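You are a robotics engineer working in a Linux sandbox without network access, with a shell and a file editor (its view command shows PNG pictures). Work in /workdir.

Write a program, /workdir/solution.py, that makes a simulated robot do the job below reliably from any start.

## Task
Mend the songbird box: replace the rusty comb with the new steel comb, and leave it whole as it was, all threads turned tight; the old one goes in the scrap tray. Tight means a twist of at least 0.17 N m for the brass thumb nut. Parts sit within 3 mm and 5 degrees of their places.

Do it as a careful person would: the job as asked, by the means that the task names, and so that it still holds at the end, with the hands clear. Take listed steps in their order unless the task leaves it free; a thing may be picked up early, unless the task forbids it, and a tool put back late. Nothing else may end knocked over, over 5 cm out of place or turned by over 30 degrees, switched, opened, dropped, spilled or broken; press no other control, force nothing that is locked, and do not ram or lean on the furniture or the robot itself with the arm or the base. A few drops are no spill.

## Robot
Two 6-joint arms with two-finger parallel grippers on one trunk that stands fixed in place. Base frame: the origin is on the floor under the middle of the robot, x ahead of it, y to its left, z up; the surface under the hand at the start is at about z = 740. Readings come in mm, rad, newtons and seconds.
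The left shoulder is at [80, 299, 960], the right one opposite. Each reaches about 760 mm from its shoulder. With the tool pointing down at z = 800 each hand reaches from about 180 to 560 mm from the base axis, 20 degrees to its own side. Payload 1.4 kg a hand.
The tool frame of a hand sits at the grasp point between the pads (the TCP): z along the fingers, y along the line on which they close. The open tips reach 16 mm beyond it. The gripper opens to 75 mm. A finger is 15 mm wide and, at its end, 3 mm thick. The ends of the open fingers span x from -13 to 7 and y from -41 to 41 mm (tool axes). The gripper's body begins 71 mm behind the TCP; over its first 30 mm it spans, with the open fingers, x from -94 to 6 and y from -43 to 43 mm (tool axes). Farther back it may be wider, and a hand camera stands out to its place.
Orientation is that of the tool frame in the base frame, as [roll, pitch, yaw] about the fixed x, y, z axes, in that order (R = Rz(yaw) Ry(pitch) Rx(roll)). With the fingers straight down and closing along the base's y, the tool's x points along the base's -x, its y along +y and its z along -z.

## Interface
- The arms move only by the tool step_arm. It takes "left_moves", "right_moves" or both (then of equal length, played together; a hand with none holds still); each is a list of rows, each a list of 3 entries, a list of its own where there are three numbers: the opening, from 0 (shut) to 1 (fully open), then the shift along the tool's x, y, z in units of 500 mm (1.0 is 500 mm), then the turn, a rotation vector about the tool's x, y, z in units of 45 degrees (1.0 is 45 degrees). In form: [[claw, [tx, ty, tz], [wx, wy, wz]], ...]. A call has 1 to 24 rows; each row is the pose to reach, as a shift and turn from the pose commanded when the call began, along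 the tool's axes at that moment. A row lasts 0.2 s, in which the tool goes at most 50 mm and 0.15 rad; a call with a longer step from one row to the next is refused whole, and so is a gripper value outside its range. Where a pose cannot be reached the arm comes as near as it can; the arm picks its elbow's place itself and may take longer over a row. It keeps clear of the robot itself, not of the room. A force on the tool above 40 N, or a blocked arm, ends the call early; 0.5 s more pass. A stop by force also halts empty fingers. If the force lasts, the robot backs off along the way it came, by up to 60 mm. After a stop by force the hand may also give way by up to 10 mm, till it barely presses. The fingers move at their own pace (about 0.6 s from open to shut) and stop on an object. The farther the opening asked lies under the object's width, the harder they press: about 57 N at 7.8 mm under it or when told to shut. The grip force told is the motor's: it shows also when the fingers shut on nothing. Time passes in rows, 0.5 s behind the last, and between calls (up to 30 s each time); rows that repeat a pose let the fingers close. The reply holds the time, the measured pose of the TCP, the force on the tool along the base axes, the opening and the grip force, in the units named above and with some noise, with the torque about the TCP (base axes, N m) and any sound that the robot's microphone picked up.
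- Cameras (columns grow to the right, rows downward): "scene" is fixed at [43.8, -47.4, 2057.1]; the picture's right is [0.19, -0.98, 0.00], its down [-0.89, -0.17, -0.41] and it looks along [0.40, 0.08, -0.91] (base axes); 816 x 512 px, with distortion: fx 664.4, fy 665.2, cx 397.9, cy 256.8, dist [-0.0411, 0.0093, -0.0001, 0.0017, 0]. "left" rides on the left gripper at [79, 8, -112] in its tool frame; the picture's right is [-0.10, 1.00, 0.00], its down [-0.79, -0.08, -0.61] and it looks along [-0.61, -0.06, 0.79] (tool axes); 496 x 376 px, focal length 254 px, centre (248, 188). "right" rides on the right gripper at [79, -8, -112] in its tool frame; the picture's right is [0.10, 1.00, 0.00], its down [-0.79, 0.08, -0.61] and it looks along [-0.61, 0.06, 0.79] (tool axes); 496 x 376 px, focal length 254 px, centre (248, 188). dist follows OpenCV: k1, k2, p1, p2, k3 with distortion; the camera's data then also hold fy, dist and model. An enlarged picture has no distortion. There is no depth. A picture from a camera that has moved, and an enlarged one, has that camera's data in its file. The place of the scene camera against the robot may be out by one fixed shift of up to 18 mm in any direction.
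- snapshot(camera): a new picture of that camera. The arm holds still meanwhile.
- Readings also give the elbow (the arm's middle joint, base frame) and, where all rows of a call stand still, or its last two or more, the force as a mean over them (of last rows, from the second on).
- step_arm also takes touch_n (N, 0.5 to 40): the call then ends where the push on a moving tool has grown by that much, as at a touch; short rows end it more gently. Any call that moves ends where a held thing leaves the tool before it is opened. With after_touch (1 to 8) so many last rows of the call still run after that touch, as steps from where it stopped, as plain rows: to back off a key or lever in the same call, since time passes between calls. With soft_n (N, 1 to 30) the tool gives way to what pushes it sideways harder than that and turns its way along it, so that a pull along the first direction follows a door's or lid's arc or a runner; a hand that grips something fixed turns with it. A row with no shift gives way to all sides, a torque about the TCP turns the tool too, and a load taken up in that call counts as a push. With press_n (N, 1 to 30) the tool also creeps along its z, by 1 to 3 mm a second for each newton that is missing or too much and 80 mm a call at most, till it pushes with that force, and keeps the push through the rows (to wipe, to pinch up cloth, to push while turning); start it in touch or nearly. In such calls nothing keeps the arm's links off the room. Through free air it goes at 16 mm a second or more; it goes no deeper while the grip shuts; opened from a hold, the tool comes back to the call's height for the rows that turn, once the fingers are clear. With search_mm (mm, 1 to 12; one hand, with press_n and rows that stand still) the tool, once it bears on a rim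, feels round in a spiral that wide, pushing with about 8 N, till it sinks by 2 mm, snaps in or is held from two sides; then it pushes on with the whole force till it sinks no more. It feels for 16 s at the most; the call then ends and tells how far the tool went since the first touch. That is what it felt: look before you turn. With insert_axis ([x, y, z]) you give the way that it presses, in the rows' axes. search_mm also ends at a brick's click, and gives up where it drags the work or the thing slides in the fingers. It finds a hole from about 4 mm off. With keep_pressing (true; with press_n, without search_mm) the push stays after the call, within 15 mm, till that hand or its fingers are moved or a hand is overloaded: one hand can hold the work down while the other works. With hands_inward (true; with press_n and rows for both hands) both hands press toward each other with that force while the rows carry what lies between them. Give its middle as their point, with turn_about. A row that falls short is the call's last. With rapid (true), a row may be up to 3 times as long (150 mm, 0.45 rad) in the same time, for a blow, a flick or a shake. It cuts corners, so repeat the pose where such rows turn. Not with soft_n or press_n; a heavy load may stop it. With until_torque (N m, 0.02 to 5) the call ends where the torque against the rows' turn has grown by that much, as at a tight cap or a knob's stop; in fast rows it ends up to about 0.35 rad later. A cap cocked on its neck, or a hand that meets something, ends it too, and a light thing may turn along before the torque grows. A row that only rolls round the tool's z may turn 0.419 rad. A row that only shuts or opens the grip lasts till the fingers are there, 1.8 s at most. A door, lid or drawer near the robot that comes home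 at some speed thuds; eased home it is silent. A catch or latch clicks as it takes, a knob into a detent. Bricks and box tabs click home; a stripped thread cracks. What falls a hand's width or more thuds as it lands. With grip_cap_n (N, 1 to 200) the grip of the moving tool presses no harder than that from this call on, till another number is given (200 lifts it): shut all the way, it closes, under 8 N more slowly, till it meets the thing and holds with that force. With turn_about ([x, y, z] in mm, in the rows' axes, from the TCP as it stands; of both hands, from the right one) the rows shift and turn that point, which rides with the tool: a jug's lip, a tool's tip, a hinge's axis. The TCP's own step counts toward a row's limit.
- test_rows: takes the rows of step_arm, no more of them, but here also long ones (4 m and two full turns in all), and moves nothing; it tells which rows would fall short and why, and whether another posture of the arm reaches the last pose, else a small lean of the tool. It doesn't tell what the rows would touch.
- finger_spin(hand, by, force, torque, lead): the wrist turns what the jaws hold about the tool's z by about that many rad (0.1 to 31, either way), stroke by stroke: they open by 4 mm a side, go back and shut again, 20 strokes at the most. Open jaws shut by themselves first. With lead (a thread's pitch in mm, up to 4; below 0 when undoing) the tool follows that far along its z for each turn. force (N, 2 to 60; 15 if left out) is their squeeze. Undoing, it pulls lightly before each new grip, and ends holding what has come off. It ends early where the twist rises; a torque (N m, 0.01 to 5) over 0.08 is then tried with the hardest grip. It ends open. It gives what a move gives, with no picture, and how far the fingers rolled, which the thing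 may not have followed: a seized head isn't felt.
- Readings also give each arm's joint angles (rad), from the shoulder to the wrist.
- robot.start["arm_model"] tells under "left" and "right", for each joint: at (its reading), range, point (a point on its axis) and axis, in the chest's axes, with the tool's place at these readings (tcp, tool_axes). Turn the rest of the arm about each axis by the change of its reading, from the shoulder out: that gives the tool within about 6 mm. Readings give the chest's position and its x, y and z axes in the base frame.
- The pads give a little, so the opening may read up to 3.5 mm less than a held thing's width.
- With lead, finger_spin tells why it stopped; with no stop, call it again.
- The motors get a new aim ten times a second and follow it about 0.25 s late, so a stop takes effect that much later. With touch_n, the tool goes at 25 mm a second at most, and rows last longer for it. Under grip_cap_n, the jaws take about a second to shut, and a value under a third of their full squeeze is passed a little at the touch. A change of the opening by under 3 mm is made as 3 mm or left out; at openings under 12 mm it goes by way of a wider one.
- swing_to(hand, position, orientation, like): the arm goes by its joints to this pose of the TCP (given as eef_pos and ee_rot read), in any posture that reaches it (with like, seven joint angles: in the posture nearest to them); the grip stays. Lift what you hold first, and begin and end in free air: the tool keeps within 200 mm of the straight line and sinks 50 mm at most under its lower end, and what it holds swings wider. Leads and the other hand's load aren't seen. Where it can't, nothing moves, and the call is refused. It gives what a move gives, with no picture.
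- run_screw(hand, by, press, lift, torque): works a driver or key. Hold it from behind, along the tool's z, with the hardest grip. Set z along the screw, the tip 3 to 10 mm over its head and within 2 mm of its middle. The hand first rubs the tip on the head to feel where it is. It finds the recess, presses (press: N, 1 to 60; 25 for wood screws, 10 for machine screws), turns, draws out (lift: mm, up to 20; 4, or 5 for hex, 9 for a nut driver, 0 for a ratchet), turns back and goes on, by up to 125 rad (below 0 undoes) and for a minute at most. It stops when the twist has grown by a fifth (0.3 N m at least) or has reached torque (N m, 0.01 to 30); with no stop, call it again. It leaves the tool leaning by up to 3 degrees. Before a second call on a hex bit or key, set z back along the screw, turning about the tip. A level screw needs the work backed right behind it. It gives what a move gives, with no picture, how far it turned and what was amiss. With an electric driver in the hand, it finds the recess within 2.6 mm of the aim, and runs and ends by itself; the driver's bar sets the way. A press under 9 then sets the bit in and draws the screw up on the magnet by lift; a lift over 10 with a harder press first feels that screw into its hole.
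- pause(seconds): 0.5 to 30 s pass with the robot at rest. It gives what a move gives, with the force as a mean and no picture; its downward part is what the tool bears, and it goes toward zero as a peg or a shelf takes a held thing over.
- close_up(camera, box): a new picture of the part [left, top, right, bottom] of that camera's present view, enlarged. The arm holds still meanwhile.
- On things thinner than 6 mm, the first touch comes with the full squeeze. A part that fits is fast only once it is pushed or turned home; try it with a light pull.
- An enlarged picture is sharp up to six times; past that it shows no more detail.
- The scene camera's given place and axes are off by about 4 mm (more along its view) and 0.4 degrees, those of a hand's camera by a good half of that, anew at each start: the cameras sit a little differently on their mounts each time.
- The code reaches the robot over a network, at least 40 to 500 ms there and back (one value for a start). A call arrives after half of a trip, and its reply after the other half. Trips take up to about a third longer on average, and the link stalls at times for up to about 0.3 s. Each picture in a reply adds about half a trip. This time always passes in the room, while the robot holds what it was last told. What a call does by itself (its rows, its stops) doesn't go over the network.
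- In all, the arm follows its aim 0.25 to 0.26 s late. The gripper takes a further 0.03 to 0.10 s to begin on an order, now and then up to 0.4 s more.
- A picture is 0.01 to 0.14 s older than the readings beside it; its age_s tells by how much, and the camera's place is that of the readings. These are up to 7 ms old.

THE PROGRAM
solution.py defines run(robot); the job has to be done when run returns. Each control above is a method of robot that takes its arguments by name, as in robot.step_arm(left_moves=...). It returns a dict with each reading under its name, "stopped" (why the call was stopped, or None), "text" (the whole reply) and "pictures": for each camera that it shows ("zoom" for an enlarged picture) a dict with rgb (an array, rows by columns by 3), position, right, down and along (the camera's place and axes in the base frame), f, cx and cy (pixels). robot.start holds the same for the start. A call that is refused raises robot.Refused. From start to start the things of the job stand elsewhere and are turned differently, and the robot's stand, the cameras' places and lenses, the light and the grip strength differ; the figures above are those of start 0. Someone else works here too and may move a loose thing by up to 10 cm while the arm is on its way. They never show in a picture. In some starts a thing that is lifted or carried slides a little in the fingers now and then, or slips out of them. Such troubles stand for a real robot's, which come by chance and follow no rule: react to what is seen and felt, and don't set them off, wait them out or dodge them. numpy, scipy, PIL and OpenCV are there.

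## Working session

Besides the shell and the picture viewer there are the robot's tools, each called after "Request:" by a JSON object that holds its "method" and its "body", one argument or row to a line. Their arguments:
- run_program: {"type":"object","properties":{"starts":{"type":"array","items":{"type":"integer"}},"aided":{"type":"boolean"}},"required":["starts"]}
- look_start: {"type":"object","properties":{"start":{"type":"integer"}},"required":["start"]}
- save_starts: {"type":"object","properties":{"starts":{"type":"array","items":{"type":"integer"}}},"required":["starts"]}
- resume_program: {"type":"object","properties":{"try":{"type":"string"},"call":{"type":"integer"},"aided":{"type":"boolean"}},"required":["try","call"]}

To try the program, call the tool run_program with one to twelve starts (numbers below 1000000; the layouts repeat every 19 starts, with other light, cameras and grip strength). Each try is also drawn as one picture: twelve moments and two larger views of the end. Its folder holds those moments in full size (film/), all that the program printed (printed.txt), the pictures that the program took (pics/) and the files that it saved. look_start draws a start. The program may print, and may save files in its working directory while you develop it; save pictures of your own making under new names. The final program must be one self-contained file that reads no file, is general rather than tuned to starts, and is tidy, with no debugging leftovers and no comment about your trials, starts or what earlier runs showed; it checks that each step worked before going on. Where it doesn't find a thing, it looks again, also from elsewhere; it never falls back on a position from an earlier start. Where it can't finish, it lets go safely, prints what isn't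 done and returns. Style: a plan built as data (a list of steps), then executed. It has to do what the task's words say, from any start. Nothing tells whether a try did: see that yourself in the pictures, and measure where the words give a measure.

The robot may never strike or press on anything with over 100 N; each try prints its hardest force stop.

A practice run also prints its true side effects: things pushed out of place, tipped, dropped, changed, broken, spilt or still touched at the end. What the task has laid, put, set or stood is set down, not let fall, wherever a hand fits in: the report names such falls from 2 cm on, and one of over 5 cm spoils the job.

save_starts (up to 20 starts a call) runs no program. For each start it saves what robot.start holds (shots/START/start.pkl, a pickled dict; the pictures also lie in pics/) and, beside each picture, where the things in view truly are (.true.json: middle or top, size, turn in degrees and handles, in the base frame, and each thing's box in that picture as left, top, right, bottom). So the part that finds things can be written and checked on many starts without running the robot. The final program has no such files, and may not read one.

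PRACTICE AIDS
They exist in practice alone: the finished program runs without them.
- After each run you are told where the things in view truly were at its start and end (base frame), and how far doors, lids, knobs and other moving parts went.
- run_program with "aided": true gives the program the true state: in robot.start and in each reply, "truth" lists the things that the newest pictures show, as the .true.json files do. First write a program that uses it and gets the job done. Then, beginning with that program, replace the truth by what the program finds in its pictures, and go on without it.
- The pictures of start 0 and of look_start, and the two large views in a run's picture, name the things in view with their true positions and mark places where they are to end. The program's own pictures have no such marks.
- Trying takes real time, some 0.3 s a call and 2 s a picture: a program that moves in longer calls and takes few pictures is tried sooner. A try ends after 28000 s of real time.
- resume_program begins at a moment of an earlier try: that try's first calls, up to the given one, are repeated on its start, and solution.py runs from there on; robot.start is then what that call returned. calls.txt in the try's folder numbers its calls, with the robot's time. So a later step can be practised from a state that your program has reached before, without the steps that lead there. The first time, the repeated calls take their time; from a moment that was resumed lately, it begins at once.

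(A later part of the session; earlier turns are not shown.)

```bash
cd /workdir; ls; wc -l src/*.py; cat dev.sh build.sh
```

```text
barfit.py
birdfit.py
build.sh
cal1.pkl
cal1.py
cal2.py
dev.py
dev.sh
dimfit.py
domefit.py
dv.py
e3.py
e4.py
e5.py
e6.py
e7.py
exp1.py
exp2.py
fing.py
fing2.py
fits.py
inner.py
kin.py
lastpics.py
mont.py
old
parts.pkl
pics
reach.py
reach2.py
reach3.py
reach4.py
runs
shots
solution.py
src
start0
sub.py
summ.py
t1.py
t10.py
t11.py
t12.py
t13.py
t14.py
t15.py
t16.py
t17.py
t18.py
t19.py
t2.py
t20.py
t3.py
t4.py
t5.py
t6.py
t7.py
t8.py
t9.py
v
   98 src/a_geom.py
  331 src/b_vis.py
  268 src/c_hand.py
  129 src/d_parts.py
  117 src/e_bench.py
  235 src/f_look.py
  241 src/g_handle.py
  255 src/h_fit.py
  146 src/y_plan.py
  103 src/z_dev.py
 1923 total
# sh dev.sh [RESUME tuple] [until]
cd /workdir; cat src/[a-y]_*.py src/z_dev.py > solution.py; echo "def run(robot): dev_run(robot,PLAN,${1:-None},${2:-None})" >> solution.py; python -c "import ast;ast.parse(open('solution.py').read())"
cd /workdir; cat src/[a-y]_*.py | grep -v '#dev$' > solution.py; python -c "import ast;ast.parse(open('solution.py').read())"
```

```bash
cd /workdir; cat src/a_geom.py src/b_vis.py
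```

```text
import collections
import contextlib
import itertools
import re

import cv2
import numpy as np
from scipy.spatial import ConvexHull
from scipy.spatial.transform import Rotation

DEG = np.pi / 180
X, Y, UP = np.eye(3)


# ---------------------------------------------------------------- poses

def rot(vector):
    return Rotation.from_rotvec(vector).as_matrix()


def rotvec(matrix):
    return Rotation.from_matrix(matrix[:3, :3]).as_rotvec()


def pose(position=(0, 0, 0), axes=None):
    T = np.eye(4)
    T[:3, 3] = position
    if axes is not None:
        T[:3, :3] = axes
    return T


def inv(T):
    return pose(-T[:3, :3].T @ T[:3, 3], T[:3, :3].T)


def apply(T, points):
    return np.asarray(points, float) @ T[:3, :3].T + T[:3, 3]


def nudge(x):
    """The pose for a shift x[:3] and a rotation vector x[3:]."""
    return pose(x[:3], rot(x[3:]))


def as_nudge(T):
    return np.r_[T[:3, 3], rotvec(T)]


def level(x, y, z, yaw=0.0):
    return pose((x, y, z), rot([0, 0, yaw * DEG]))


def heading(T):
    return np.arctan2(T[1, 0] - T[0, 1], T[0, 0] + T[1, 1]) / DEG


def lean(T):
    return np.arccos(np.clip(T[2, 2], -1, 1)) / DEG


def wrap(degrees, period=360.0):
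    return (degrees + period / 2) % period - period / 2


def raised(T, height):
    return pose((0, 0, height)) @ T


def tool(position=(0, 0, 0), yaw=0.0, pitch=0.0):
    """A hand that faces along yaw, its fingers swung forward from straight down by pitch."""
    return pose(position, rot([0, 0, yaw * DEG]) @ rot([0, -pitch * DEG, 0]) @ np.diag([-1.0, 1, -1]))


def unit(v):
    return v / np.linalg.norm(v, axis=-1, keepdims=True)


def turning(a, b):
    """The shortest rotation that takes the direction a to b."""
    axis = np.cross(a, b)
    sine = np.linalg.norm(axis)
    return rot(np.arctan2(sine, np.dot(a, b)) * (axis / sine if sine > 1e-9 else Y))


def spread(shift, turn):
    """Covariance of a pose from its errors in mm and degrees, one number or one per axis each."""
    return np.diag(np.r_[np.broadcast_to(shift, 3), np.broadcast_to(turn, 3) * DEG] ** 2 + 1e-12)


def adjoint(T):
    """Carries a small nudge from the frame T into the frame that T is given in."""
    A = np.zeros((6, 6))
    A[:3, :3] = A[3:, 3:] = T[:3, :3]
    A[:3, 3:] = np.cross(T[:3, 3], T[:3, :3].T).T
    return A


# ---------------------------------------------------------------- shapes

def line(a, b, step):
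    a, b = np.asarray(a, float), np.asarray(b, float)
    n = max(2, int(np.linalg.norm(b - a) / step))
    share = (np.arange(n)[:, None] + 0.5) / n
    return a + share * (b - a), np.tile(unit(b - a), (n, 1))


class Solid:
    """A convex body. It hides what lies behind it and shows no edges."""

    skin = 0.12

    def __init__(self, corners):
        self.corners = np.asarray(corners, float)
        self.planes = np.unique(np.round(ConvexHull(self.corners).equations, 6), axis=0)

    def edges(self, eye, step):
        return []

    def hides(self, eye, points):
        start = self.planes[:, :3] @ eye + self.planes[:, 3] + self.skin
        slope = (points - eye) @ self.planes[:, :3].T
        with np.errstate(divide="ignore", invalid="ignore"):
            t = -start / slope
        enter = np.where(slope < 0, t, 0).max(axis=1)
        leave = np.where(slope >= 0, t, 1).min(axis=1)
        return enter < np.minimum(leave, 1)


class Block(Solid):
    """A cuboid from the corner low to the corner high; with rounded edges only its outline shows."""

    def __init__(self, low, high, rounding=0.0):
        self.low, self.high = np.array(low, float) + rounding, np.array(high, float) - rounding
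        self.rounding = rounding
        corners = [[(self.low, self.high)[(k >> i) & 1][i] for i in range(3)] for k in range(8)]
        if rounding:
            ways = unit(np.array([w for w in np.ndindex(3, 3, 3) if w != (1, 1, 1)]) - 1.0)
            corners = [c + rounding * w for c in np.array(corners) for w in ways]
        super().__init__(corners)

    def edges(self, eye, step):
        found, ends = [], (self.low, self.high)
        for i, j, k in ((0, 1, 2), (1, 2, 0), (2, 0, 1)):
            for u, v in np.ndindex(2, 2):
                a = np.zeros(3)
                a[i], a[j], a[k] = self.low[i], ends[u][j], ends[v][k]
                b = a.copy()
                b[i] = self.high[i]
                facing = [(eye[m] - a[m]) * (2 * s - 1) > self.rounding for m, s in ((j, u), (k, v))]
                if not any(facing) or (self.rounding and all(facing)) or b[i] - a[i] < 1:
                    continue
                out = unit(np.cross(b - a, eye - a))
                out *= self.rounding * np.sign(out[j] * (2 * u - 1) + out[k] * (2 * v - 1))
                found.append(line(a + out, b + out, step))
        return found


class Circle:
    """A level circular edge, such as the rim of a hole."""

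    def __init__(self, x, y, z, radius):
        self.centre, self.radius = np.array([x, y, z], float), radius
        self.corners = self.edges(None, radius / 2)[0][0]

    def edges(self, eye, step):
        a = np.linspace(0, 2 * np.pi, max(12, int(2 * np.pi * self.radius / step)), endpoint=False)
        out = np.c_[np.cos(a), np.sin(a), 0 * a]
        return [(self.centre + self.radius * out, np.cross([0, 0, 1], out))]

    def hides(self, eye, points):
        return np.zeros(len(points), bool)


class Drum(Solid):
    """An upright cylinder; rims tells which of its foot and top show as edges."""

    def __init__(self, x, y, foot, top, radius, rims=(True, True), sides=True):
        self.rims = [Circle(x, y, z, radius) for z in (foot, top)]
        self.shown, self.sides, self.radius = rims, sides, radius
        super().__init__(np.vstack([rim.edges(None, radius / 5)[0][0] for rim in self.rims]))

    def edges(self, eye, step):
        found = [rim.edges(eye, step)[0] for rim, shown in zip(self.rims, self.shown) if shown]
        away = (eye - self.rims[0].centre)[:2]
        distance = np.linalg.norm(away)
        if self.sides and distance > 1.5 * self.radius:
            for sign in (-1, 1):
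                a = np.arctan2(away[1], away[0]) + sign * np.arccos(self.radius / distance)
                out = self.radius * np.array([np.cos(a), np.sin(a), 0])
                found.append(line(self.rims[0].centre + out, self.rims[1].centre + out, step))
        return found


class Ball(Solid):
    """A ball of radius 1 round the origin."""

    skin = 0.0

    def __init__(self):
        super().__init__(unit(np.array([w for w in np.ndindex(3, 3, 3) if w != (1, 1, 1)]) - 1.0))

    def edges(self, eye, step):
        near = 1 / np.linalg.norm(eye)
        points, along = Circle(0, 0, near, np.sqrt(1 - near ** 2)).edges(eye, step)[0]
        axes = turning(UP, eye)
        return [(points @ axes.T, along @ axes.T)]


class Placed:
    """A piece of a shape, stretched by scale and then put at T."""

    def __init__(self, piece, T, scale=(1, 1, 1)):
        self.piece, self.map, self.scale = piece, T @ np.diag([*scale, 1.0]), np.mean(scale)
        self.back = np.linalg.inv(self.map)
        self.corners = apply(self.map, piece.corners)

    def edges(self, eye, step):
        return [(apply(self.map, points), unit(along @ self.map[:3, :3].T))
                for points, along in self.piece.edges(apply(self.back, eye), step / self.scale)]

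    def hides(self, eye, points):
        return self.piece.hides(apply(self.back, eye), apply(self.back, points))


class Lines:
    """Straight edges given by their ends."""

    def __init__(self, *ends):
        self.ends = np.array(ends, float)
        self.corners = self.ends.reshape(-1, 3)

    def edges(self, eye, step):
        return [line(a, b, step) for a, b in self.ends]

    def hides(self, eye, points):
        return np.zeros(len(points), bool)


# ---------------------------------------------------------------- pictures

class View:
    """One picture; mount is the camera's pose in the frame that things are located in."""

    def __init__(self, picture, mount, blockers=()):
        self.rgb, self.mount = picture["rgb"], mount
        self.f, self.centre = float(picture["f"]), np.array([picture["cx"], picture["cy"]]) - 0.5
        self.tone = np.log(cv2.GaussianBlur(self.rgb.astype(np.float32), (0, 0), 0.7) + 12)
        self.free, self.cache = np.ones(self.rgb.shape[:2], np.uint8), {}
        self.blank(blockers)
        gx, gy = (cv2.Sobel(self.tone, cv2.CV_32F, i, 1 - i) / 8 for i in (1, 0))
        self.tensor = [cv2.GaussianBlur((a * b).sum(2), (0, 0), 0.8) for a, b in ((gx, gx), (gy, gy), (gx, gy))]
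        energy = (self.tensor[0] + self.tensor[1])[self.free > 0]
        self.grain = np.sqrt(np.percentile(energy, 35)) if energy.size else 0.0

    def blank(self, bodies):
        """Leaves out what these convex bodies, given by their corners, cover."""
        free = np.ones_like(self.free)
        for corners in bodies:
            cv2.fillConvexPoly(free, cv2.convexHull(np.int32(self.pixels(corners))), 0)
        self.free &= cv2.erode(free, np.ones((7, 7), np.uint8), borderValue=0)

    def reduced(self, factor):
        """The same view with pixels that are larger by a whole factor."""
        rows, columns = np.array(self.free.shape) // factor
        shrink = lambda image: cv2.resize(np.float32(image[:rows * factor, :columns * factor]), (columns, rows),
                                          interpolation=cv2.INTER_AREA)
        cx, cy = (self.centre + 0.5) / factor
        view = View(dict(rgb=shrink(self.rgb), f=self.f / factor, cx=cx, cy=cy), self.mount)
        view.free &= shrink(self.free) > 0.9
        return view

    def pixels(self, points):
        local = apply(inv(self.mount), points)
        return local[..., :2] / np.maximum(local[..., 2:], 1) * self.f + self.centre

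    @staticmethod
    def read(image, pixels):
        flat = np.float32(pixels).reshape(-1, pixels.shape[-2], 2)
        out = cv2.remap(image, flat, None, cv2.INTER_LINEAR, borderMode=cv2.BORDER_CONSTANT)
        return out.reshape(pixels.shape[:-1] + image.shape[2:])

    def shows(self, pixels):
        return self.read(self.free * np.float32(1), pixels) > 0.99

    def flow(self, blur):
        """Edge direction as a doubled angle, of length 1 at a clear edge and near 0 in clutter."""
        if 0 not in self.cache:
            xx, yy, xy = self.tensor
            scale = self.free / (xx + yy + (2.5 * self.grain) ** 2 + 1e-4)
            self.cache[0] = np.float32(np.dstack([(xx - yy) * scale, 2 * xy * scale]))
        if blur not in self.cache:
            self.cache[blur] = cv2.GaussianBlur(self.cache[0], (0, 0), blur) * np.float32(max(1, blur / 1.6))
        return self.cache[blur]


class Marks:
    """Points on the edges of a shape that a view would show, were the shape at T."""

    def __init__(self, view, shape, T, others, gap, whole=False):
        self.view = view
        eye = apply(inv(T), view.mount[:3, 3])
        middle = np.vstack([part.corners for part in shape]).mean(axis=0)
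        step = gap * np.linalg.norm(eye - middle) / view.f
        edges = [edge for part in shape for edge in part.edges(eye, step)]
        points, along = (np.vstack([edge[i] for edge in edges]) for i in (0, 1))
        edge_of = np.concatenate([np.full(len(edge[0]), i) for i, edge in enumerate(edges)])
        keep = np.ones(len(points), bool)
        for other, place in [(shape, T), *others]:
            to_other = inv(place) @ T
            for part in other:
                keep &= ~part.hides(apply(to_other, eye), apply(to_other, points))
        pixels = view.pixels(apply(T, points))
        way = view.pixels(apply(T, points + 0.1 * step * along)) - pixels
        keep &= (whole or view.shows(pixels)) & (np.linalg.norm(way, axis=1) > 0.02 * gap)
        self.points, self.edge_of, self.way = points[keep], edge_of[keep], unit(way[keep])
        self.normal = self.way[:, ::-1] * [-1, 1]

    def agreement(self, moved, blur):
        """How well edges in the picture run under each point, for sets of the points in the camera's frame."""
        pixels = moved[..., :2] / np.maximum(moved[..., 2:], 1) * self.view.f + self.view.centre
        flow, (nx, ny) = self.view.read(self.view.flow(blur), pixels), np.float32(self.normal.T)
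        return flow[..., 0] * (nx * nx - ny * ny) + flow[..., 1] * (2 * nx * ny)

    def support(self, T, nudges, blur):
        """The summed agreement for each nudge of T."""
        local = inv(self.view.mount) @ T
        axes, shifts = np.float32(local[:3, :3] @ rot(nudges[:, 3:])), np.float32(apply(local, nudges[:, :3]))
        return self.agreement(np.float32(self.points) @ axes.transpose(0, 2, 1) + shifts[:, None], blur).sum(axis=1)

    def likeness(self, T, shifts, blur):
        """A score for each shift of T that is high only where the edges of all directions agree."""
        local = inv(self.view.mount) @ T
        moved = np.float32(apply(local, self.points)) + np.float32(shifts @ local[:3, :3].T)[:, None]
        weights = np.float32(self.way @ [[1, 0.7, 0, -0.7], [0, 0.7, 1, 0.7]]) ** 6
        means = self.agreement(moved, blur) @ weights / (weights.sum(axis=0) + 1)
        shares = np.sqrt(weights.sum(axis=0) + 1e-6)
        return np.log(np.maximum(means, 0.03)) @ shares / shares.sum()

    def measure(self, T, reach):
        """The way to the nearest clear edge across each point, its weight, and its slope by a nudge of T."""
        view = self.view
        pixels = view.pixels(apply(T, self.points))
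        across = np.arange(-reach - 2, reach + 2.01, 0.5)
        grid = pixels[:, None] + across[:, None] * self.normal[:, None]
        profile = sum(view.read(view.tone, grid + k * self.way[:, None]) for k in (-1.5, 0, 1.5)) / 3
        free = view.shows(grid)
        slope = (profile[:, 2:] - profile[:, :-2]) * (free[:, 2:] & free[:, :-2])[..., None]
        joined = (self.edge_of[1:] == self.edge_of[:-1]) & ((self.way[1:] * self.way[:-1]).sum(1) > 0.98)
        pooled, count = slope.copy(), np.ones(len(slope))
        for here, there in ((slice(1, None), slice(None, -1)), (slice(None, -1), slice(1, None))):
            pooled[here] += slope[there] * joined[:, None, None]
            count[here] += joined
        strength = np.linalg.norm(pooled, axis=2) / count[:, None]
        before, here, after = strength[:, :-2], strength[:, 1:-1], strength[:, 2:]
        clear = here ** 2 / (here ** 2 + (1.5 * view.grain) ** 2 + 4e-5)
        merit = ((here > before) & (here >= after)) * clear * here ** 0.3 * np.exp(-(across[2:-2] / reach) ** 2)
        at = np.arange(len(merit)), merit.argmax(axis=1)
        bend = np.minimum(before[at] - 2 * here[at] + after[at], -1e-9)
        offset = across[2:-2][at[1]] + np.clip(0.25 * (before[at] - after[at]) / bend, -0.5, 0.5)
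        weight = clear[at] ** 2 * (merit[at] > 0)
        rates = [((view.pixels(apply(T @ nudge(1e-4 * e), self.points)) - pixels) * self.normal).sum(1) * 1e4
                 for e in np.eye(6)]
        return offset, weight, np.array(rates).T


class Fit:
    """A shape laid onto the edges in some views, from the guess T with covariance cov (in the shape's axes)."""

    def __init__(self, views, shape, T, cov, others=(), search=True):
        self.views, self.shape, self.others = views, shape, others
        self.guess, self.prior = T, np.linalg.inv(cov)
        self.T, self.cov, self.score, self.share, self.count = T, cov, 0.0, 0.0, 0
        starts = self.search(cov) if search else [T]
        results = [result for result in map(self.refine, starts) if result]
        if results:
            self.score, self.share, self.count, self.T, self.cov = max(results, key=lambda result: result[0])
        self.merit = (self.score + 0.25 * self.count) / (self.count + 30)

    def marks(self, T, gap):
        found = [Marks(view, self.shape, T, self.others, gap) for view in self.views]
        return [marks for marks in found if len(marks.points) > 2]

    def search(self, cov):
        """A few distinct poses with good support, by sampling round the guess ever more finely."""
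        marks = self.marks(self.guess, 5)
        if not marks:
            return []
        rates = np.vstack([m.measure(self.guess, 1)[2] for m in marks])
        metric = rates.T @ rates / len(rates)
        blur = float(np.clip(np.sqrt(np.trace(metric @ cov)) / 3, 1, 8))
        random = np.random.default_rng(0)
        pool = np.vstack([np.zeros(6), random.normal(size=(2500, 6)) @ np.linalg.cholesky(cov).T * 1.2])
        for last in (False, False, False, False, True):
            value = sum(m.support(self.guess, pool, round(blur, 1)) for m in marks)
            value -= 0.002 * len(rates) * np.einsum("ni,ij,nj->n", pool, self.prior, pool)
            if last:
                break
            step = np.linalg.cholesky(np.linalg.inv(2 * self.prior + metric / (0.6 * blur) ** 2))
            best = self.distinct(pool, value, metric, 0.7 * blur, 24)
            pool = np.vstack([best, np.repeat(best, 50, axis=0) + random.normal(size=(50 * len(best), 6)) @ step.T])
            blur = max(1.0, blur * 0.62)
        return [self.guess @ nudge(x) for x in self.distinct(pool, value, metric, 2.0, 3)]

    @staticmethod
    def distinct(pool, value, metric, apart, count):
        pool, chosen = pool[np.argsort(-value)[:600]], []
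        while len(pool) and len(chosen) < count:
            chosen.append(pool[0])
            pool = pool[np.einsum("ni,ij,nj->n", pool - pool[0], metric, pool - pool[0]) > apart ** 2]
        return np.array(chosen)

    def refine(self, T):
        for reach in (4, 3, 2, 2):
            marks = self.marks(T, 3)
            if not marks:
                return None
            offset, weight, rates = (np.concatenate(x) for x in zip(*(m.measure(T, reach) for m in marks)))
            away, x = as_nudge(inv(self.guess) @ T), np.zeros(6)
            for _ in range(6):
                miss = offset - rates @ x
                w = 0.3 * weight / (1 + (miss / (0.35 * reach)) ** 2) ** 2
                info = rates.T @ (rates * w[:, None]) + self.prior
                x = np.linalg.solve(info, rates.T @ (w * offset) - self.prior @ away)
            T = T @ nudge(x)
        hits, away = weight * np.exp(-(miss / 0.8) ** 2), as_nudge(inv(self.guess) @ T)
        return (hits - 0.25).sum() - 0.5 * away @ self.prior @ away, hits.mean(), len(hits), T, np.linalg.inv(info)
```

```bash
cd /workdir; cat src/c_hand.py src/d_parts.py
```

```text
# ---------------------------------------------------------------- the arm

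TABLE = 740.0
FULL_OPENING = 75.0
TIP = 15.5
JOINTS = [0, 1, 3, 4, 5, 6]
FINGER_EDGES = np.array([
    [(6.0, 2.6, 16), (5.8, 7.2, -9)], [(6.0, 8.9, -15), (5.6, 22.1, -46)], [(5.8, 0.4, 15.4), (5.8, 2, 15.4)],
    [(3.8, 0, 15), (-3.2, 0, 15)], [(-6.1, 0, 14), (-22.5, 0, -6)], [(-22.5, 0, -8), (-35.8, 0, -31)]])
FINGER_BODIES = [
    np.array([(6, 0, 15.4), (6, 2.6, 15.4), (-5, 0, 15), (-5, 2.6, 15), (6, 8, -12), (6, 0, -12), (-24, 0, -8),
              (-24, 8, -12)]),
    np.array([(6, 8, -12), (6, 0, -12), (-23, 0, -7), (-62, 0, -75), (6, 0, -64), (6, 26, -52), (6, 26, -64),
              (-62, 26, -75)])]


def gripper_bodies(width):
    """Corners of convex bodies that cover what the hand's camera sees of its own gripper."""
    bodies = [(body + [0, width / 2, 0]) * [1, side, 1] for body in FINGER_BODIES for side in (-1, 1)]
    slide = [(x, width / 2 + y, z) for x in (7, -20) for y in (-37, 28) for z in (-61, -85)]
    rail = [(7, y, z) for y in (-47, 47) for z in (-70, -125)]
    return bodies + [np.array(slide), np.array(rail)]


def finger_outline(width):
    return [Lines(*[(ends + [0, width / 2, 0]) * [1, side, 1] for ends in FINGER_EDGES for side in (-1, 1)])]


class Trouble(Exception):
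    """A step did not work."""


class Kinematics:
    def __init__(self, model, chest):
        self.at, self.limits = np.array(model["at"])[JOINTS], np.array(model["range"])[JOINTS]
        self.points = np.array(model["point"])[JOINTS] + chest
        self.axes = unit(np.array(model["axis"])[JOINTS])
        self.tool = pose(np.add(model["tcp"], chest), Rotation.from_matrix(np.transpose(model["tool_axes"])).as_matrix())
        self.limits += [0.03, -0.03]
        self.limits[2, 0] = 0.25

    def forward(self, q):
        """The tool's pose, and its nudges (in its own axes) per radian of each joint."""
        T, points, axes = np.eye(4), [], []
        for point, axis, turn in zip(self.points, self.axes, rot(self.axes * (q - self.at)[:, None])):
            points.append(apply(T, point))
            axes.append(T[:3, :3] @ axis)
            T = T @ pose(point - turn @ point, turn)
        T, axes = T @ self.tool, np.array(axes)
        return T, np.hstack([np.cross(axes, T[:3, 3] - points) @ T[:3, :3], axes @ T[:3, :3]]).T

    def inverse(self, T, near=(0, 0.5, 1.3, 0.9, 1.57, 0), bend=0.0):
        """Joint angles for the pose T, with the elbow bent by bend at least, and by how many mm they miss it."""
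        q, (low, high) = np.array(near), self.limits.T.copy()
        low[2] = max(low[2], bend)
        scale = np.array([1, 1, 1, 200, 200, 200])
        for _ in range(50):
            now, rates = self.forward(q)
            miss, rates = as_nudge(inv(now) @ T) * scale, rates * scale[:, None]
            if np.linalg.norm(miss) < 0.05:
                break
            slope = rates.T @ miss
            rates = rates * ~((q <= low) & (slope < 0) | (q >= high) & (slope > 0))
            step = np.linalg.solve(rates.T @ rates + (5 + 120 * np.linalg.norm(miss)) * np.eye(6), rates.T @ miss)
            if np.abs(step).max() < 1e-4:
                break
            q = np.clip(q + step * min(1, 0.4 / np.abs(step).max()), low, high)
        return q, np.linalg.norm(miss)

    def room(self, T):
        """Radians left to the nearest joint limit at the pose T; below zero where it is out of reach."""
        q, miss = self.inverse(T)
        gaps = np.minimum(q - self.limits[:, 0], self.limits[:, 1] - q) * [1, 1, 0.5, 1, 1, 1]
        return gaps.min() if miss < 0.3 else -miss / 200


class Calibration:
    """A Kalman filter for where the hand truly is beside its readings, and for the places of things.

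    Each joint has an offset that varies smoothly with its angle and its load. What that leaves
    unexplained is a local error, which is forgotten as the hand moves away.
    """

    LOCAL = spread(0.9, 0.2)
    OWN = 36

    def __init__(self, kinematics):
        self.kinematics, self.places, self.slots = kinematics, {}, {}
        joint = np.array([[0.8, 1.5, 1.5, 1.5, 1.5, 4.0], [0.5, 1, 1, 1, 0.7, 0.4], [0.5, 1, 1, 1, 0.7, 0.4],
                          [0, 4, 8, 12, 8, 0]]).ravel() * DEG
        self.x = np.zeros(self.OWN)
        self.P = np.diag(np.r_[joint ** 2, np.diag(self.LOCAL), np.diag(spread((1.5, 3, 1.5), 0.3))])
        self.last = None

    def place(self, name, T, cov):
        """Notes a thing at T and forgets what was known of it."""
        if name not in self.slots:
            self.slots[name] = slice(len(self.x), len(self.x) + 6)
            self.x, self.P = np.pad(self.x, (0, 6)), np.pad(self.P, (0, 6))
        slot, self.places[name] = self.slots[name], T
        self.P[slot], self.P[:, slot] = 0, 0
        self.P[slot, slot] = cov

    def loosen(self, name, cov):
        self.P[self.slots[name], self.slots[name]] += cov

    def features(self, q):
        T, rates = self.kinematics.forward(q)
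        load = -T[2, :3] @ (rates[:3] + np.cross(rates[3:].T, [-40, 0, -120]).T) / 1000
        swing = q - [0.2, 0.5, 1.4, 1.0, 1.57, 0]
        terms = (np.ones(6), np.sin(swing), np.cos(swing) - 1, load - [0, 0.42, 0.3, 0.05, 0, 0])
        return T, rates, np.hstack([np.diag(term) for term in terms])

    def error(self, q):
        """The true pose of the hand in the frame of its reading."""
        T, _, features = self.features(q)
        return inv(T) @ self.kinematics.forward(q + features @ self.x[:24])[0] @ nudge(self.x[24:30] + self.x[30:36])

    def moved(self, reading):
        if self.last is not None:
            step = as_nudge(inv(self.last) @ reading)
            keep = np.exp(-(np.linalg.norm(step[:3]) + 150 * np.linalg.norm(step[3:])) / 250)
            self.x[24:30] *= keep
            self.P[24:30] *= keep
            self.P[:, 24:30] *= keep
            self.P[24:30, 24:30] += (1 - keep ** 2) * self.LOCAL
        self.last = reading

    def expect(self, name, q, reading):
        """A thing's pose in the hand's frame, its covariance, and its slope by the filter's state."""
        T = inv(reading @ self.error(q)) @ self.places[name]
        _, rates, features = self.features(q)
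        carry, H = adjoint(inv(T)), np.zeros((6, len(self.x)))
        H[:, :self.OWN] = -carry @ np.hstack([rates @ features, np.eye(6), np.eye(6)])
        H[:, self.slots[name]] = np.eye(6)
        return T, H @ self.P @ H.T + carry @ spread(0.15, 0.08) @ carry.T, H

    def learn(self, fit, H):
        """Takes over a fit that began from what expect gave."""
        gain = self.P @ H.T @ fit.prior
        self.x += gain @ as_nudge(inv(fit.guess) @ fit.T)
        self.P -= gain @ (np.linalg.inv(fit.prior) - fit.cov) @ gain.T
        for name, slot in self.slots.items():
            self.places[name] = self.places[name] @ nudge(self.x[slot])
        self.x[self.OWN:] = 0


class Arm:
    """One arm, moved and measured in true coordinates."""

    def __init__(self, robot, side):
        self.robot, self.side = robot, side
        self.kinematics = Kinematics(robot.start["arm_model"][side], np.array(robot.start["chest position"]))
        self.calibration = Calibration(self.kinematics)
        self.take(robot.start)
        self.aim, self.opening = self.reading, self.width
        picture = robot.start["pictures"][side]
        self.mount = inv(self.reading) @ camera_pose(picture)
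        self.f, self.middle = picture["f"], np.array(picture["rgb"].shape[1::-1]) / 2

    def take(self, reply):
        get = lambda name: reply[f"{self.side}_{name}"]
        self.reply, self.text, self.stopped = reply, reply["text"], reply["stopped"]
        self.reading = pose(get("eef_pos"), Rotation.from_euler("xyz", get("ee_rot")).as_matrix())
        self.q, self.width = np.array(get("joint angles"))[JOINTS], get("gripper_width")
        self.force = np.array(reply.get(f"{self.side}_mean force", get("contact_force")))
        self.torque = np.array(get("ft_torque"))
        self.calibration.moved(self.reading)

    @property
    def T(self):
        return self.reading @ self.calibration.error(self.q)

    def as_read(self, T):
        """The reading at which the hand is truly at T."""
        reading = T @ inv(self.calibration.error(self.q))
        q = self.kinematics.inverse(reading)[0]
        q = self.kinematics.inverse(T @ inv(self.calibration.error(q)), q)[0]
        return T @ inv(self.calibration.error(q))

    def room(self, T):
        return self.kinematics.room(self.as_read(T))

    def reachable(self, aims):
        """The aims, each drawn back within the joints' ranges."""
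        q, kept = self.q, []
        for aim in aims:
            q, miss = self.kinematics.inverse(aim, q)
            kept.append(aim if miss < 0.3 else self.kinematics.forward(q)[0])
        return kept

    def send(self, aims, openings=None, **options):
        """Plays the aims, one a row. After a stop or a pressing call the aim is where the hand is."""
        rows, aims = [], self.reachable(aims)
        for aim, self.opening in zip(aims, openings or [self.opening] * len(aims)):
            x = as_nudge(inv(self.aim) @ aim)
            rows.append([min(1.0, self.opening / FULL_OPENING), list(x[:3] / 500), list(x[3:] / (45 * DEG))])
        self.take(self.robot.step_arm(**{f"{self.side}_moves": rows}, **options))
        row = re.search(r"stopped in row (\d+).*lies on the row's line", self.stopped or "")
        if row:
            start, end = [self.aim, *aims][int(row[1]) - 1:int(row[1]) + 1]
            scale = np.array([1, 1, 1, 100, 100, 100])
            way, got = (as_nudge(inv(start) @ T) for T in (end, self.reading))
            self.aim = start @ nudge(way * ((way * scale) @ (got * scale)) / max((way * scale) @ (way * scale), 1e-6))
        else:
            self.aim = self.reading if self.stopped or "out of reach" in self.text or "press_n" in options else aims[-1]

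    def glide(self, goals, pace=30.0, rest=1, **options):
        """Runs straight through the goals (as read), pace mm a row; slower where the arm falls short."""
        aims, last = [], self.aim
        for goal in goals:
            x = as_nudge(inv(last) @ goal)
            n = int(max(np.linalg.norm(x[:3]) / pace, np.linalg.norm(x[3:]) / min(0.13, pace / 150))) + 1
            aims += [last @ nudge(x * (k + 1) / n) for k in range(n)]
            last = goal
        aims += [last] * rest
        for first in range(0, len(aims), 24):
            self.send(aims[first:first + 24], **options)
            short = re.search(r"out of reach.*?row (\d+)", self.text)
            if short and not self.stopped and pace > 8:
                return self.glide(aims[first + int(short[1]) - 1:], pace / 2, 0, **options)
            self.stopped = self.stopped or short and "the pose is out of reach"
            if self.stopped:
                break

    def go(self, *goals, **options):
        self.glide([self.as_read(goal) for goal in goals], **options)

    def settle(self, goal, within=0.6, tries=5):
        """Creeps to the goal against the joints' friction."""
        wanted = self.as_read(goal)
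        for _ in range(tries):
            miss = as_nudge(inv(self.reading) @ wanted)
            if np.linalg.norm(miss[:3]) < within:
                break
            self.send([self.aim @ nudge(0.6 * miss)] * 2)

    def set_opening(self, width, **options):
        self.opening = width
        self.send([self.aim] * 3, **options)

    def picture(self, box):
        if box is None:
            return self.robot.snapshot(camera=self.side)["pictures"][self.side]
        return self.robot.close_up(camera=self.side, box=[int(round(v)) for v in box])["pictures"]["zoom"]

    def view(self, box=None, bare=False):
        """What the hand's camera shows, or a part of it enlarged, in the hand's frame. Grainy pictures are averaged."""
        pictures = []
        while True:
            pictures.append(self.picture(box))
            mean = np.mean([picture["rgb"] for picture in pictures], axis=0)
            view = View({**pictures[0], "rgb": mean}, self.mount, () if bare else gripper_bodies(self.width))
            if view.grain < 0.026 or len(pictures) == 3:
                log(f"    grain {view.grain:.3f} of {len(pictures)}") if len(pictures) > 1 else 0 #dev
                return view

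    def close_up(self, point, radius):
        """An enlarged picture of what lies within radius of a point in the hand's frame."""
        seen = apply(inv(self.mount), point)
        half = np.clip(radius * self.f / max(seen[2], 1), self.middle[1] / 6, self.middle[1]) * self.middle / self.middle[1]
        centre = np.clip(seen[:2] / max(seen[2], 1) * self.f + self.middle, half, 2 * self.middle - half)
        return self.view([*centre - half, *centre + half])


def camera_pose(picture):
    axes = np.transpose([picture["right"], picture["down"], picture["along"]])
    return pose(picture["position"], Rotation.from_matrix(axes).as_matrix())


# ---------------------------------------------------------------- the box and its parts
# Every frame has its origin under the middle of the thing. On the box, the label faces -x and the studs stand at +y.

def tipped(y, z, degrees):
    return pose((0, y, z), rot([degrees * DEG, 0, 0]))


def placed(shape, T):
    return [Placed(piece, T) for piece in shape]


STUD_X, STUD_Y, STUD_TOP, POST_TOP = 27.0, 56.0, 73.5, 121.0
THREAD_PITCH = 0.8
TIGHT, TIGHT_ENOUGH = 0.29, 0.21  # N m: the 0.17 asked for, with room for the error of the reading
DOWN = 2.0  # a nut that stands less high over its seat may be bearing on the bar
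LOOSE = 4.0  # one that stands higher may have left the thread
BASE = [Block((-64, -93, 0), (64, 93, 26), 5)]
POST = [Drum(0, 0, 33, POST_TOP, 3)]
WORKS = [Block((-45.5, -74.7, 26), (45.5, 74.7, 33), 0.8), Block((-36, 5.6, 33.8), (36, 22.5, 50.7), 8.44),
         Drum(16.2, -47.3, 33, 46.8, 20, (False, True)), Drum(-26, -40, 33, 36.7, 13, (False, True)),
         Block((-38.8, 47, 33), (38.8, 65, 41)), *[Drum(x, STUD_Y, 41, 72.4, 2.55) for x in (-STUD_X, STUD_X)]]
TRAY_RIMS = [Lines(*[[(13 - a, y, z), (a - 13, y, z)] for y in (-b, b)], *[[(x, 13 - b, z), (x, b - 13, z)] for x in (-a, a)])
             for a, b, z in ((64.7, 54.6, 21.5), (60.8, 51, 0))]
TRAY_FLOOR = 4.0


# A way to take a part: the point between the pads, the axis they close along (None: any across z) and their reading.
Pinch = collections.namedtuple("Pinch", "point axis width")


def pinching(point, yaw, pitch, bank, depth):
    """A hand that has the point between its pads, depth beyond the TCP; bank leans it towards one finger."""
    return level(*point, yaw) @ pose(axes=rot(bank * DEG * X)) @ tool(pitch=pitch) @ pose(-depth * UP)


class Thing:
    """A shape that looks the same when turned by symmetry degrees (0: by any).

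    Fallen over, it lies with one of the directions ups on top. Clarity is below 1 where its edges are faint.
    """

    def __init__(self, shape, symmetry, ups=(), clarity=1.0):
        self.shape, self.symmetry, self.clarity = shape, symmetry, clarity
        self.corners = np.vstack([piece.corners for piece in shape])
        self.low, self.high = self.corners.min(axis=0), self.corners.max(axis=0)
        self.middle, self.radius = (self.low + self.high) / 2, np.linalg.norm(self.high - self.low) / 2
        self.bulk = [(piece.corners.min(axis=0), piece.corners.max(axis=0)) for piece in shape]
        self.rests = [self.resting(turning(up, UP)) for up in (UP, *ups)]

    def resting(self, axes):
        """Its pose with these axes, standing on z = 0 with its middle over the origin."""
        return pose((*-(axes @ self.middle)[:2], -(self.corners @ axes[2]).min()), axes)

    def span(self, T):
        """The heights of its lowest and highest points at T."""
        heights = apply(T, self.corners)[:, 2]
        return heights.min(), heights.max()

    def gap(self, T, points):
        """The least distance from the points to the thing at T."""
        local = apply(inv(T), points)
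        return min(np.linalg.norm(local - np.clip(local, low, high), axis=1).min() for low, high in self.bulk)


class Part(Thing):
    """A part of the box.

    It is taken by the first of its pinches, the fingertips no lower than floor. On the box the hand faces along yaw
    with pitch. Raised by free, it is off what it sits on; raised by entry, it begins to fit.
    """

    def __init__(self, shape, seat, pinches, floor, yaw, pitch, entry, free, squeeze=200, along=0, **looks):
        super().__init__(shape, **looks)
        self.seat, self.pinches, self.floor = pose(seat), [Pinch(*pinch) for pinch in pinches], floor
        self.grip, self.width = self.pinches[0].point[2], self.pinches[0].width
        self.yaw, self.pitch, self.entry, self.free = yaw, pitch, entry, free
        self.squeeze, self.along = squeeze, along

    def grasp(self, yaw, pitch, bank=0.0, along=0.0):
        """The hand's pose in the frame of the upright part."""
        depth = TIP - (self.grip - self.floor - 5.8 * np.sin(pitch * DEG)) / np.cos(pitch * DEG)
        return pinching(apply(level(0, 0, self.grip, yaw), along * X), yaw, pitch, bank, depth)


def holes(*heights):
    return [Circle(x, 0, z, 3.3) for x in (-STUD_X, STUD_X) for z in heights]


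def nut(x):
    return Part([Drum(0, 0, 4, 14, 12.4), Drum(0, 0, 0, 4, 7), Circle(0, 0, 14, 2.75), Circle(0, 0, 0, 4.2)],
                (x, STUD_Y, 63), [(9 * UP, None, 23.3)], floor=2, yaw=0, pitch=13, entry=10.5, free=10.5,
                symmetry=0, ups=(X, -UP))


def comb(pitch, along):
    return Part([Block((-39, -9, 0), (39, 9, 13)), Block((-34.9, -32.4, 0.5), (34.9, -9, 3.4)), *holes(0, 13)],
                (0, STUD_Y, 41), [(9.5 * UP, Y, 17.2), ((0, -11.7, 2), Y, 40.5), (6.5 * UP, UP, 12.2)],
                floor=5, yaw=0, pitch=pitch, entry=32.5, free=32.5, along=along, symmetry=360, ups=(-UP, X, -X, -Y))


PARTS = {
    "dome": Part([Drum(0, 0, 82.8, 94.3, 9), Circle(0, 0, 96, 6.9), Drum(0, 0, 0.4, 48, 38, (True, False)),
                  Placed(Ball(), pose(48 * UP), (37.8, 37.8, 34))],
                 (0, 0, 94), [(89 * UP, None, 17)], floor=82, yaw=0, pitch=27, entry=5, free=58, squeeze=35,
                 symmetry=0, ups=[X], clarity=0.8),
    "bird": Part([Drum(0, 0, 0, 12.5, 9.5), Placed(Ball(), tipped(0.5, 24.9, -27), (8.6, 13.8, 8.3)),
                  Placed(Ball(), tipped(-11, 35.2, 0), (6.6, 6.6, 6.6)),
                  Placed(Block((-3.7, -5.6, -1), (3.7, 5.6, 1)), tipped(19.2, 18.4, -12))],
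                 (0, 0, 111), [(7.5 * UP, None, 17.8)], floor=2.8, yaw=-90, pitch=28, entry=10, free=10,
                 symmetry=360, ups=(X, -X), clarity=0.9),
    "cover": Part([Block((-53, -82, 0), (53, 82, 68)), Circle(0, 0, 73, 43.3), Circle(0, 0, 73, 39.4),
                   Drum(0, 0, 68, 84, 16)],
                  (0, 0, 26), [(78 * UP, None, 31)], floor=71, yaw=0, pitch=22, entry=35, free=95,
                  symmetry=180, ups=(X, Y)),
    "near nut": nut(-STUD_X),
    "far nut": nut(STUD_X),
    "bar": Part([Block((-38.9, -8, 0), (38.9, 8, 9)), *holes(0, 9)],
                (0, STUD_Y, 54), [(6 * UP, Y, 15), (4.5 * UP, UP, 8.2)], floor=2.6, yaw=0, pitch=15, entry=19.5,
                free=19.5, symmetry=180, ups=[Y]),
    "rusty comb": comb(pitch=36, along=-20),
    "steel comb": comb(pitch=15, along=0),
}
THINGS = {
    "box": Thing(BASE + POST + WORKS, 180),
    "tray": Thing([*TRAY_RIMS, Solid(np.vstack([rim.corners for rim in TRAY_RIMS]))], 180),
    **PARTS,
}
```

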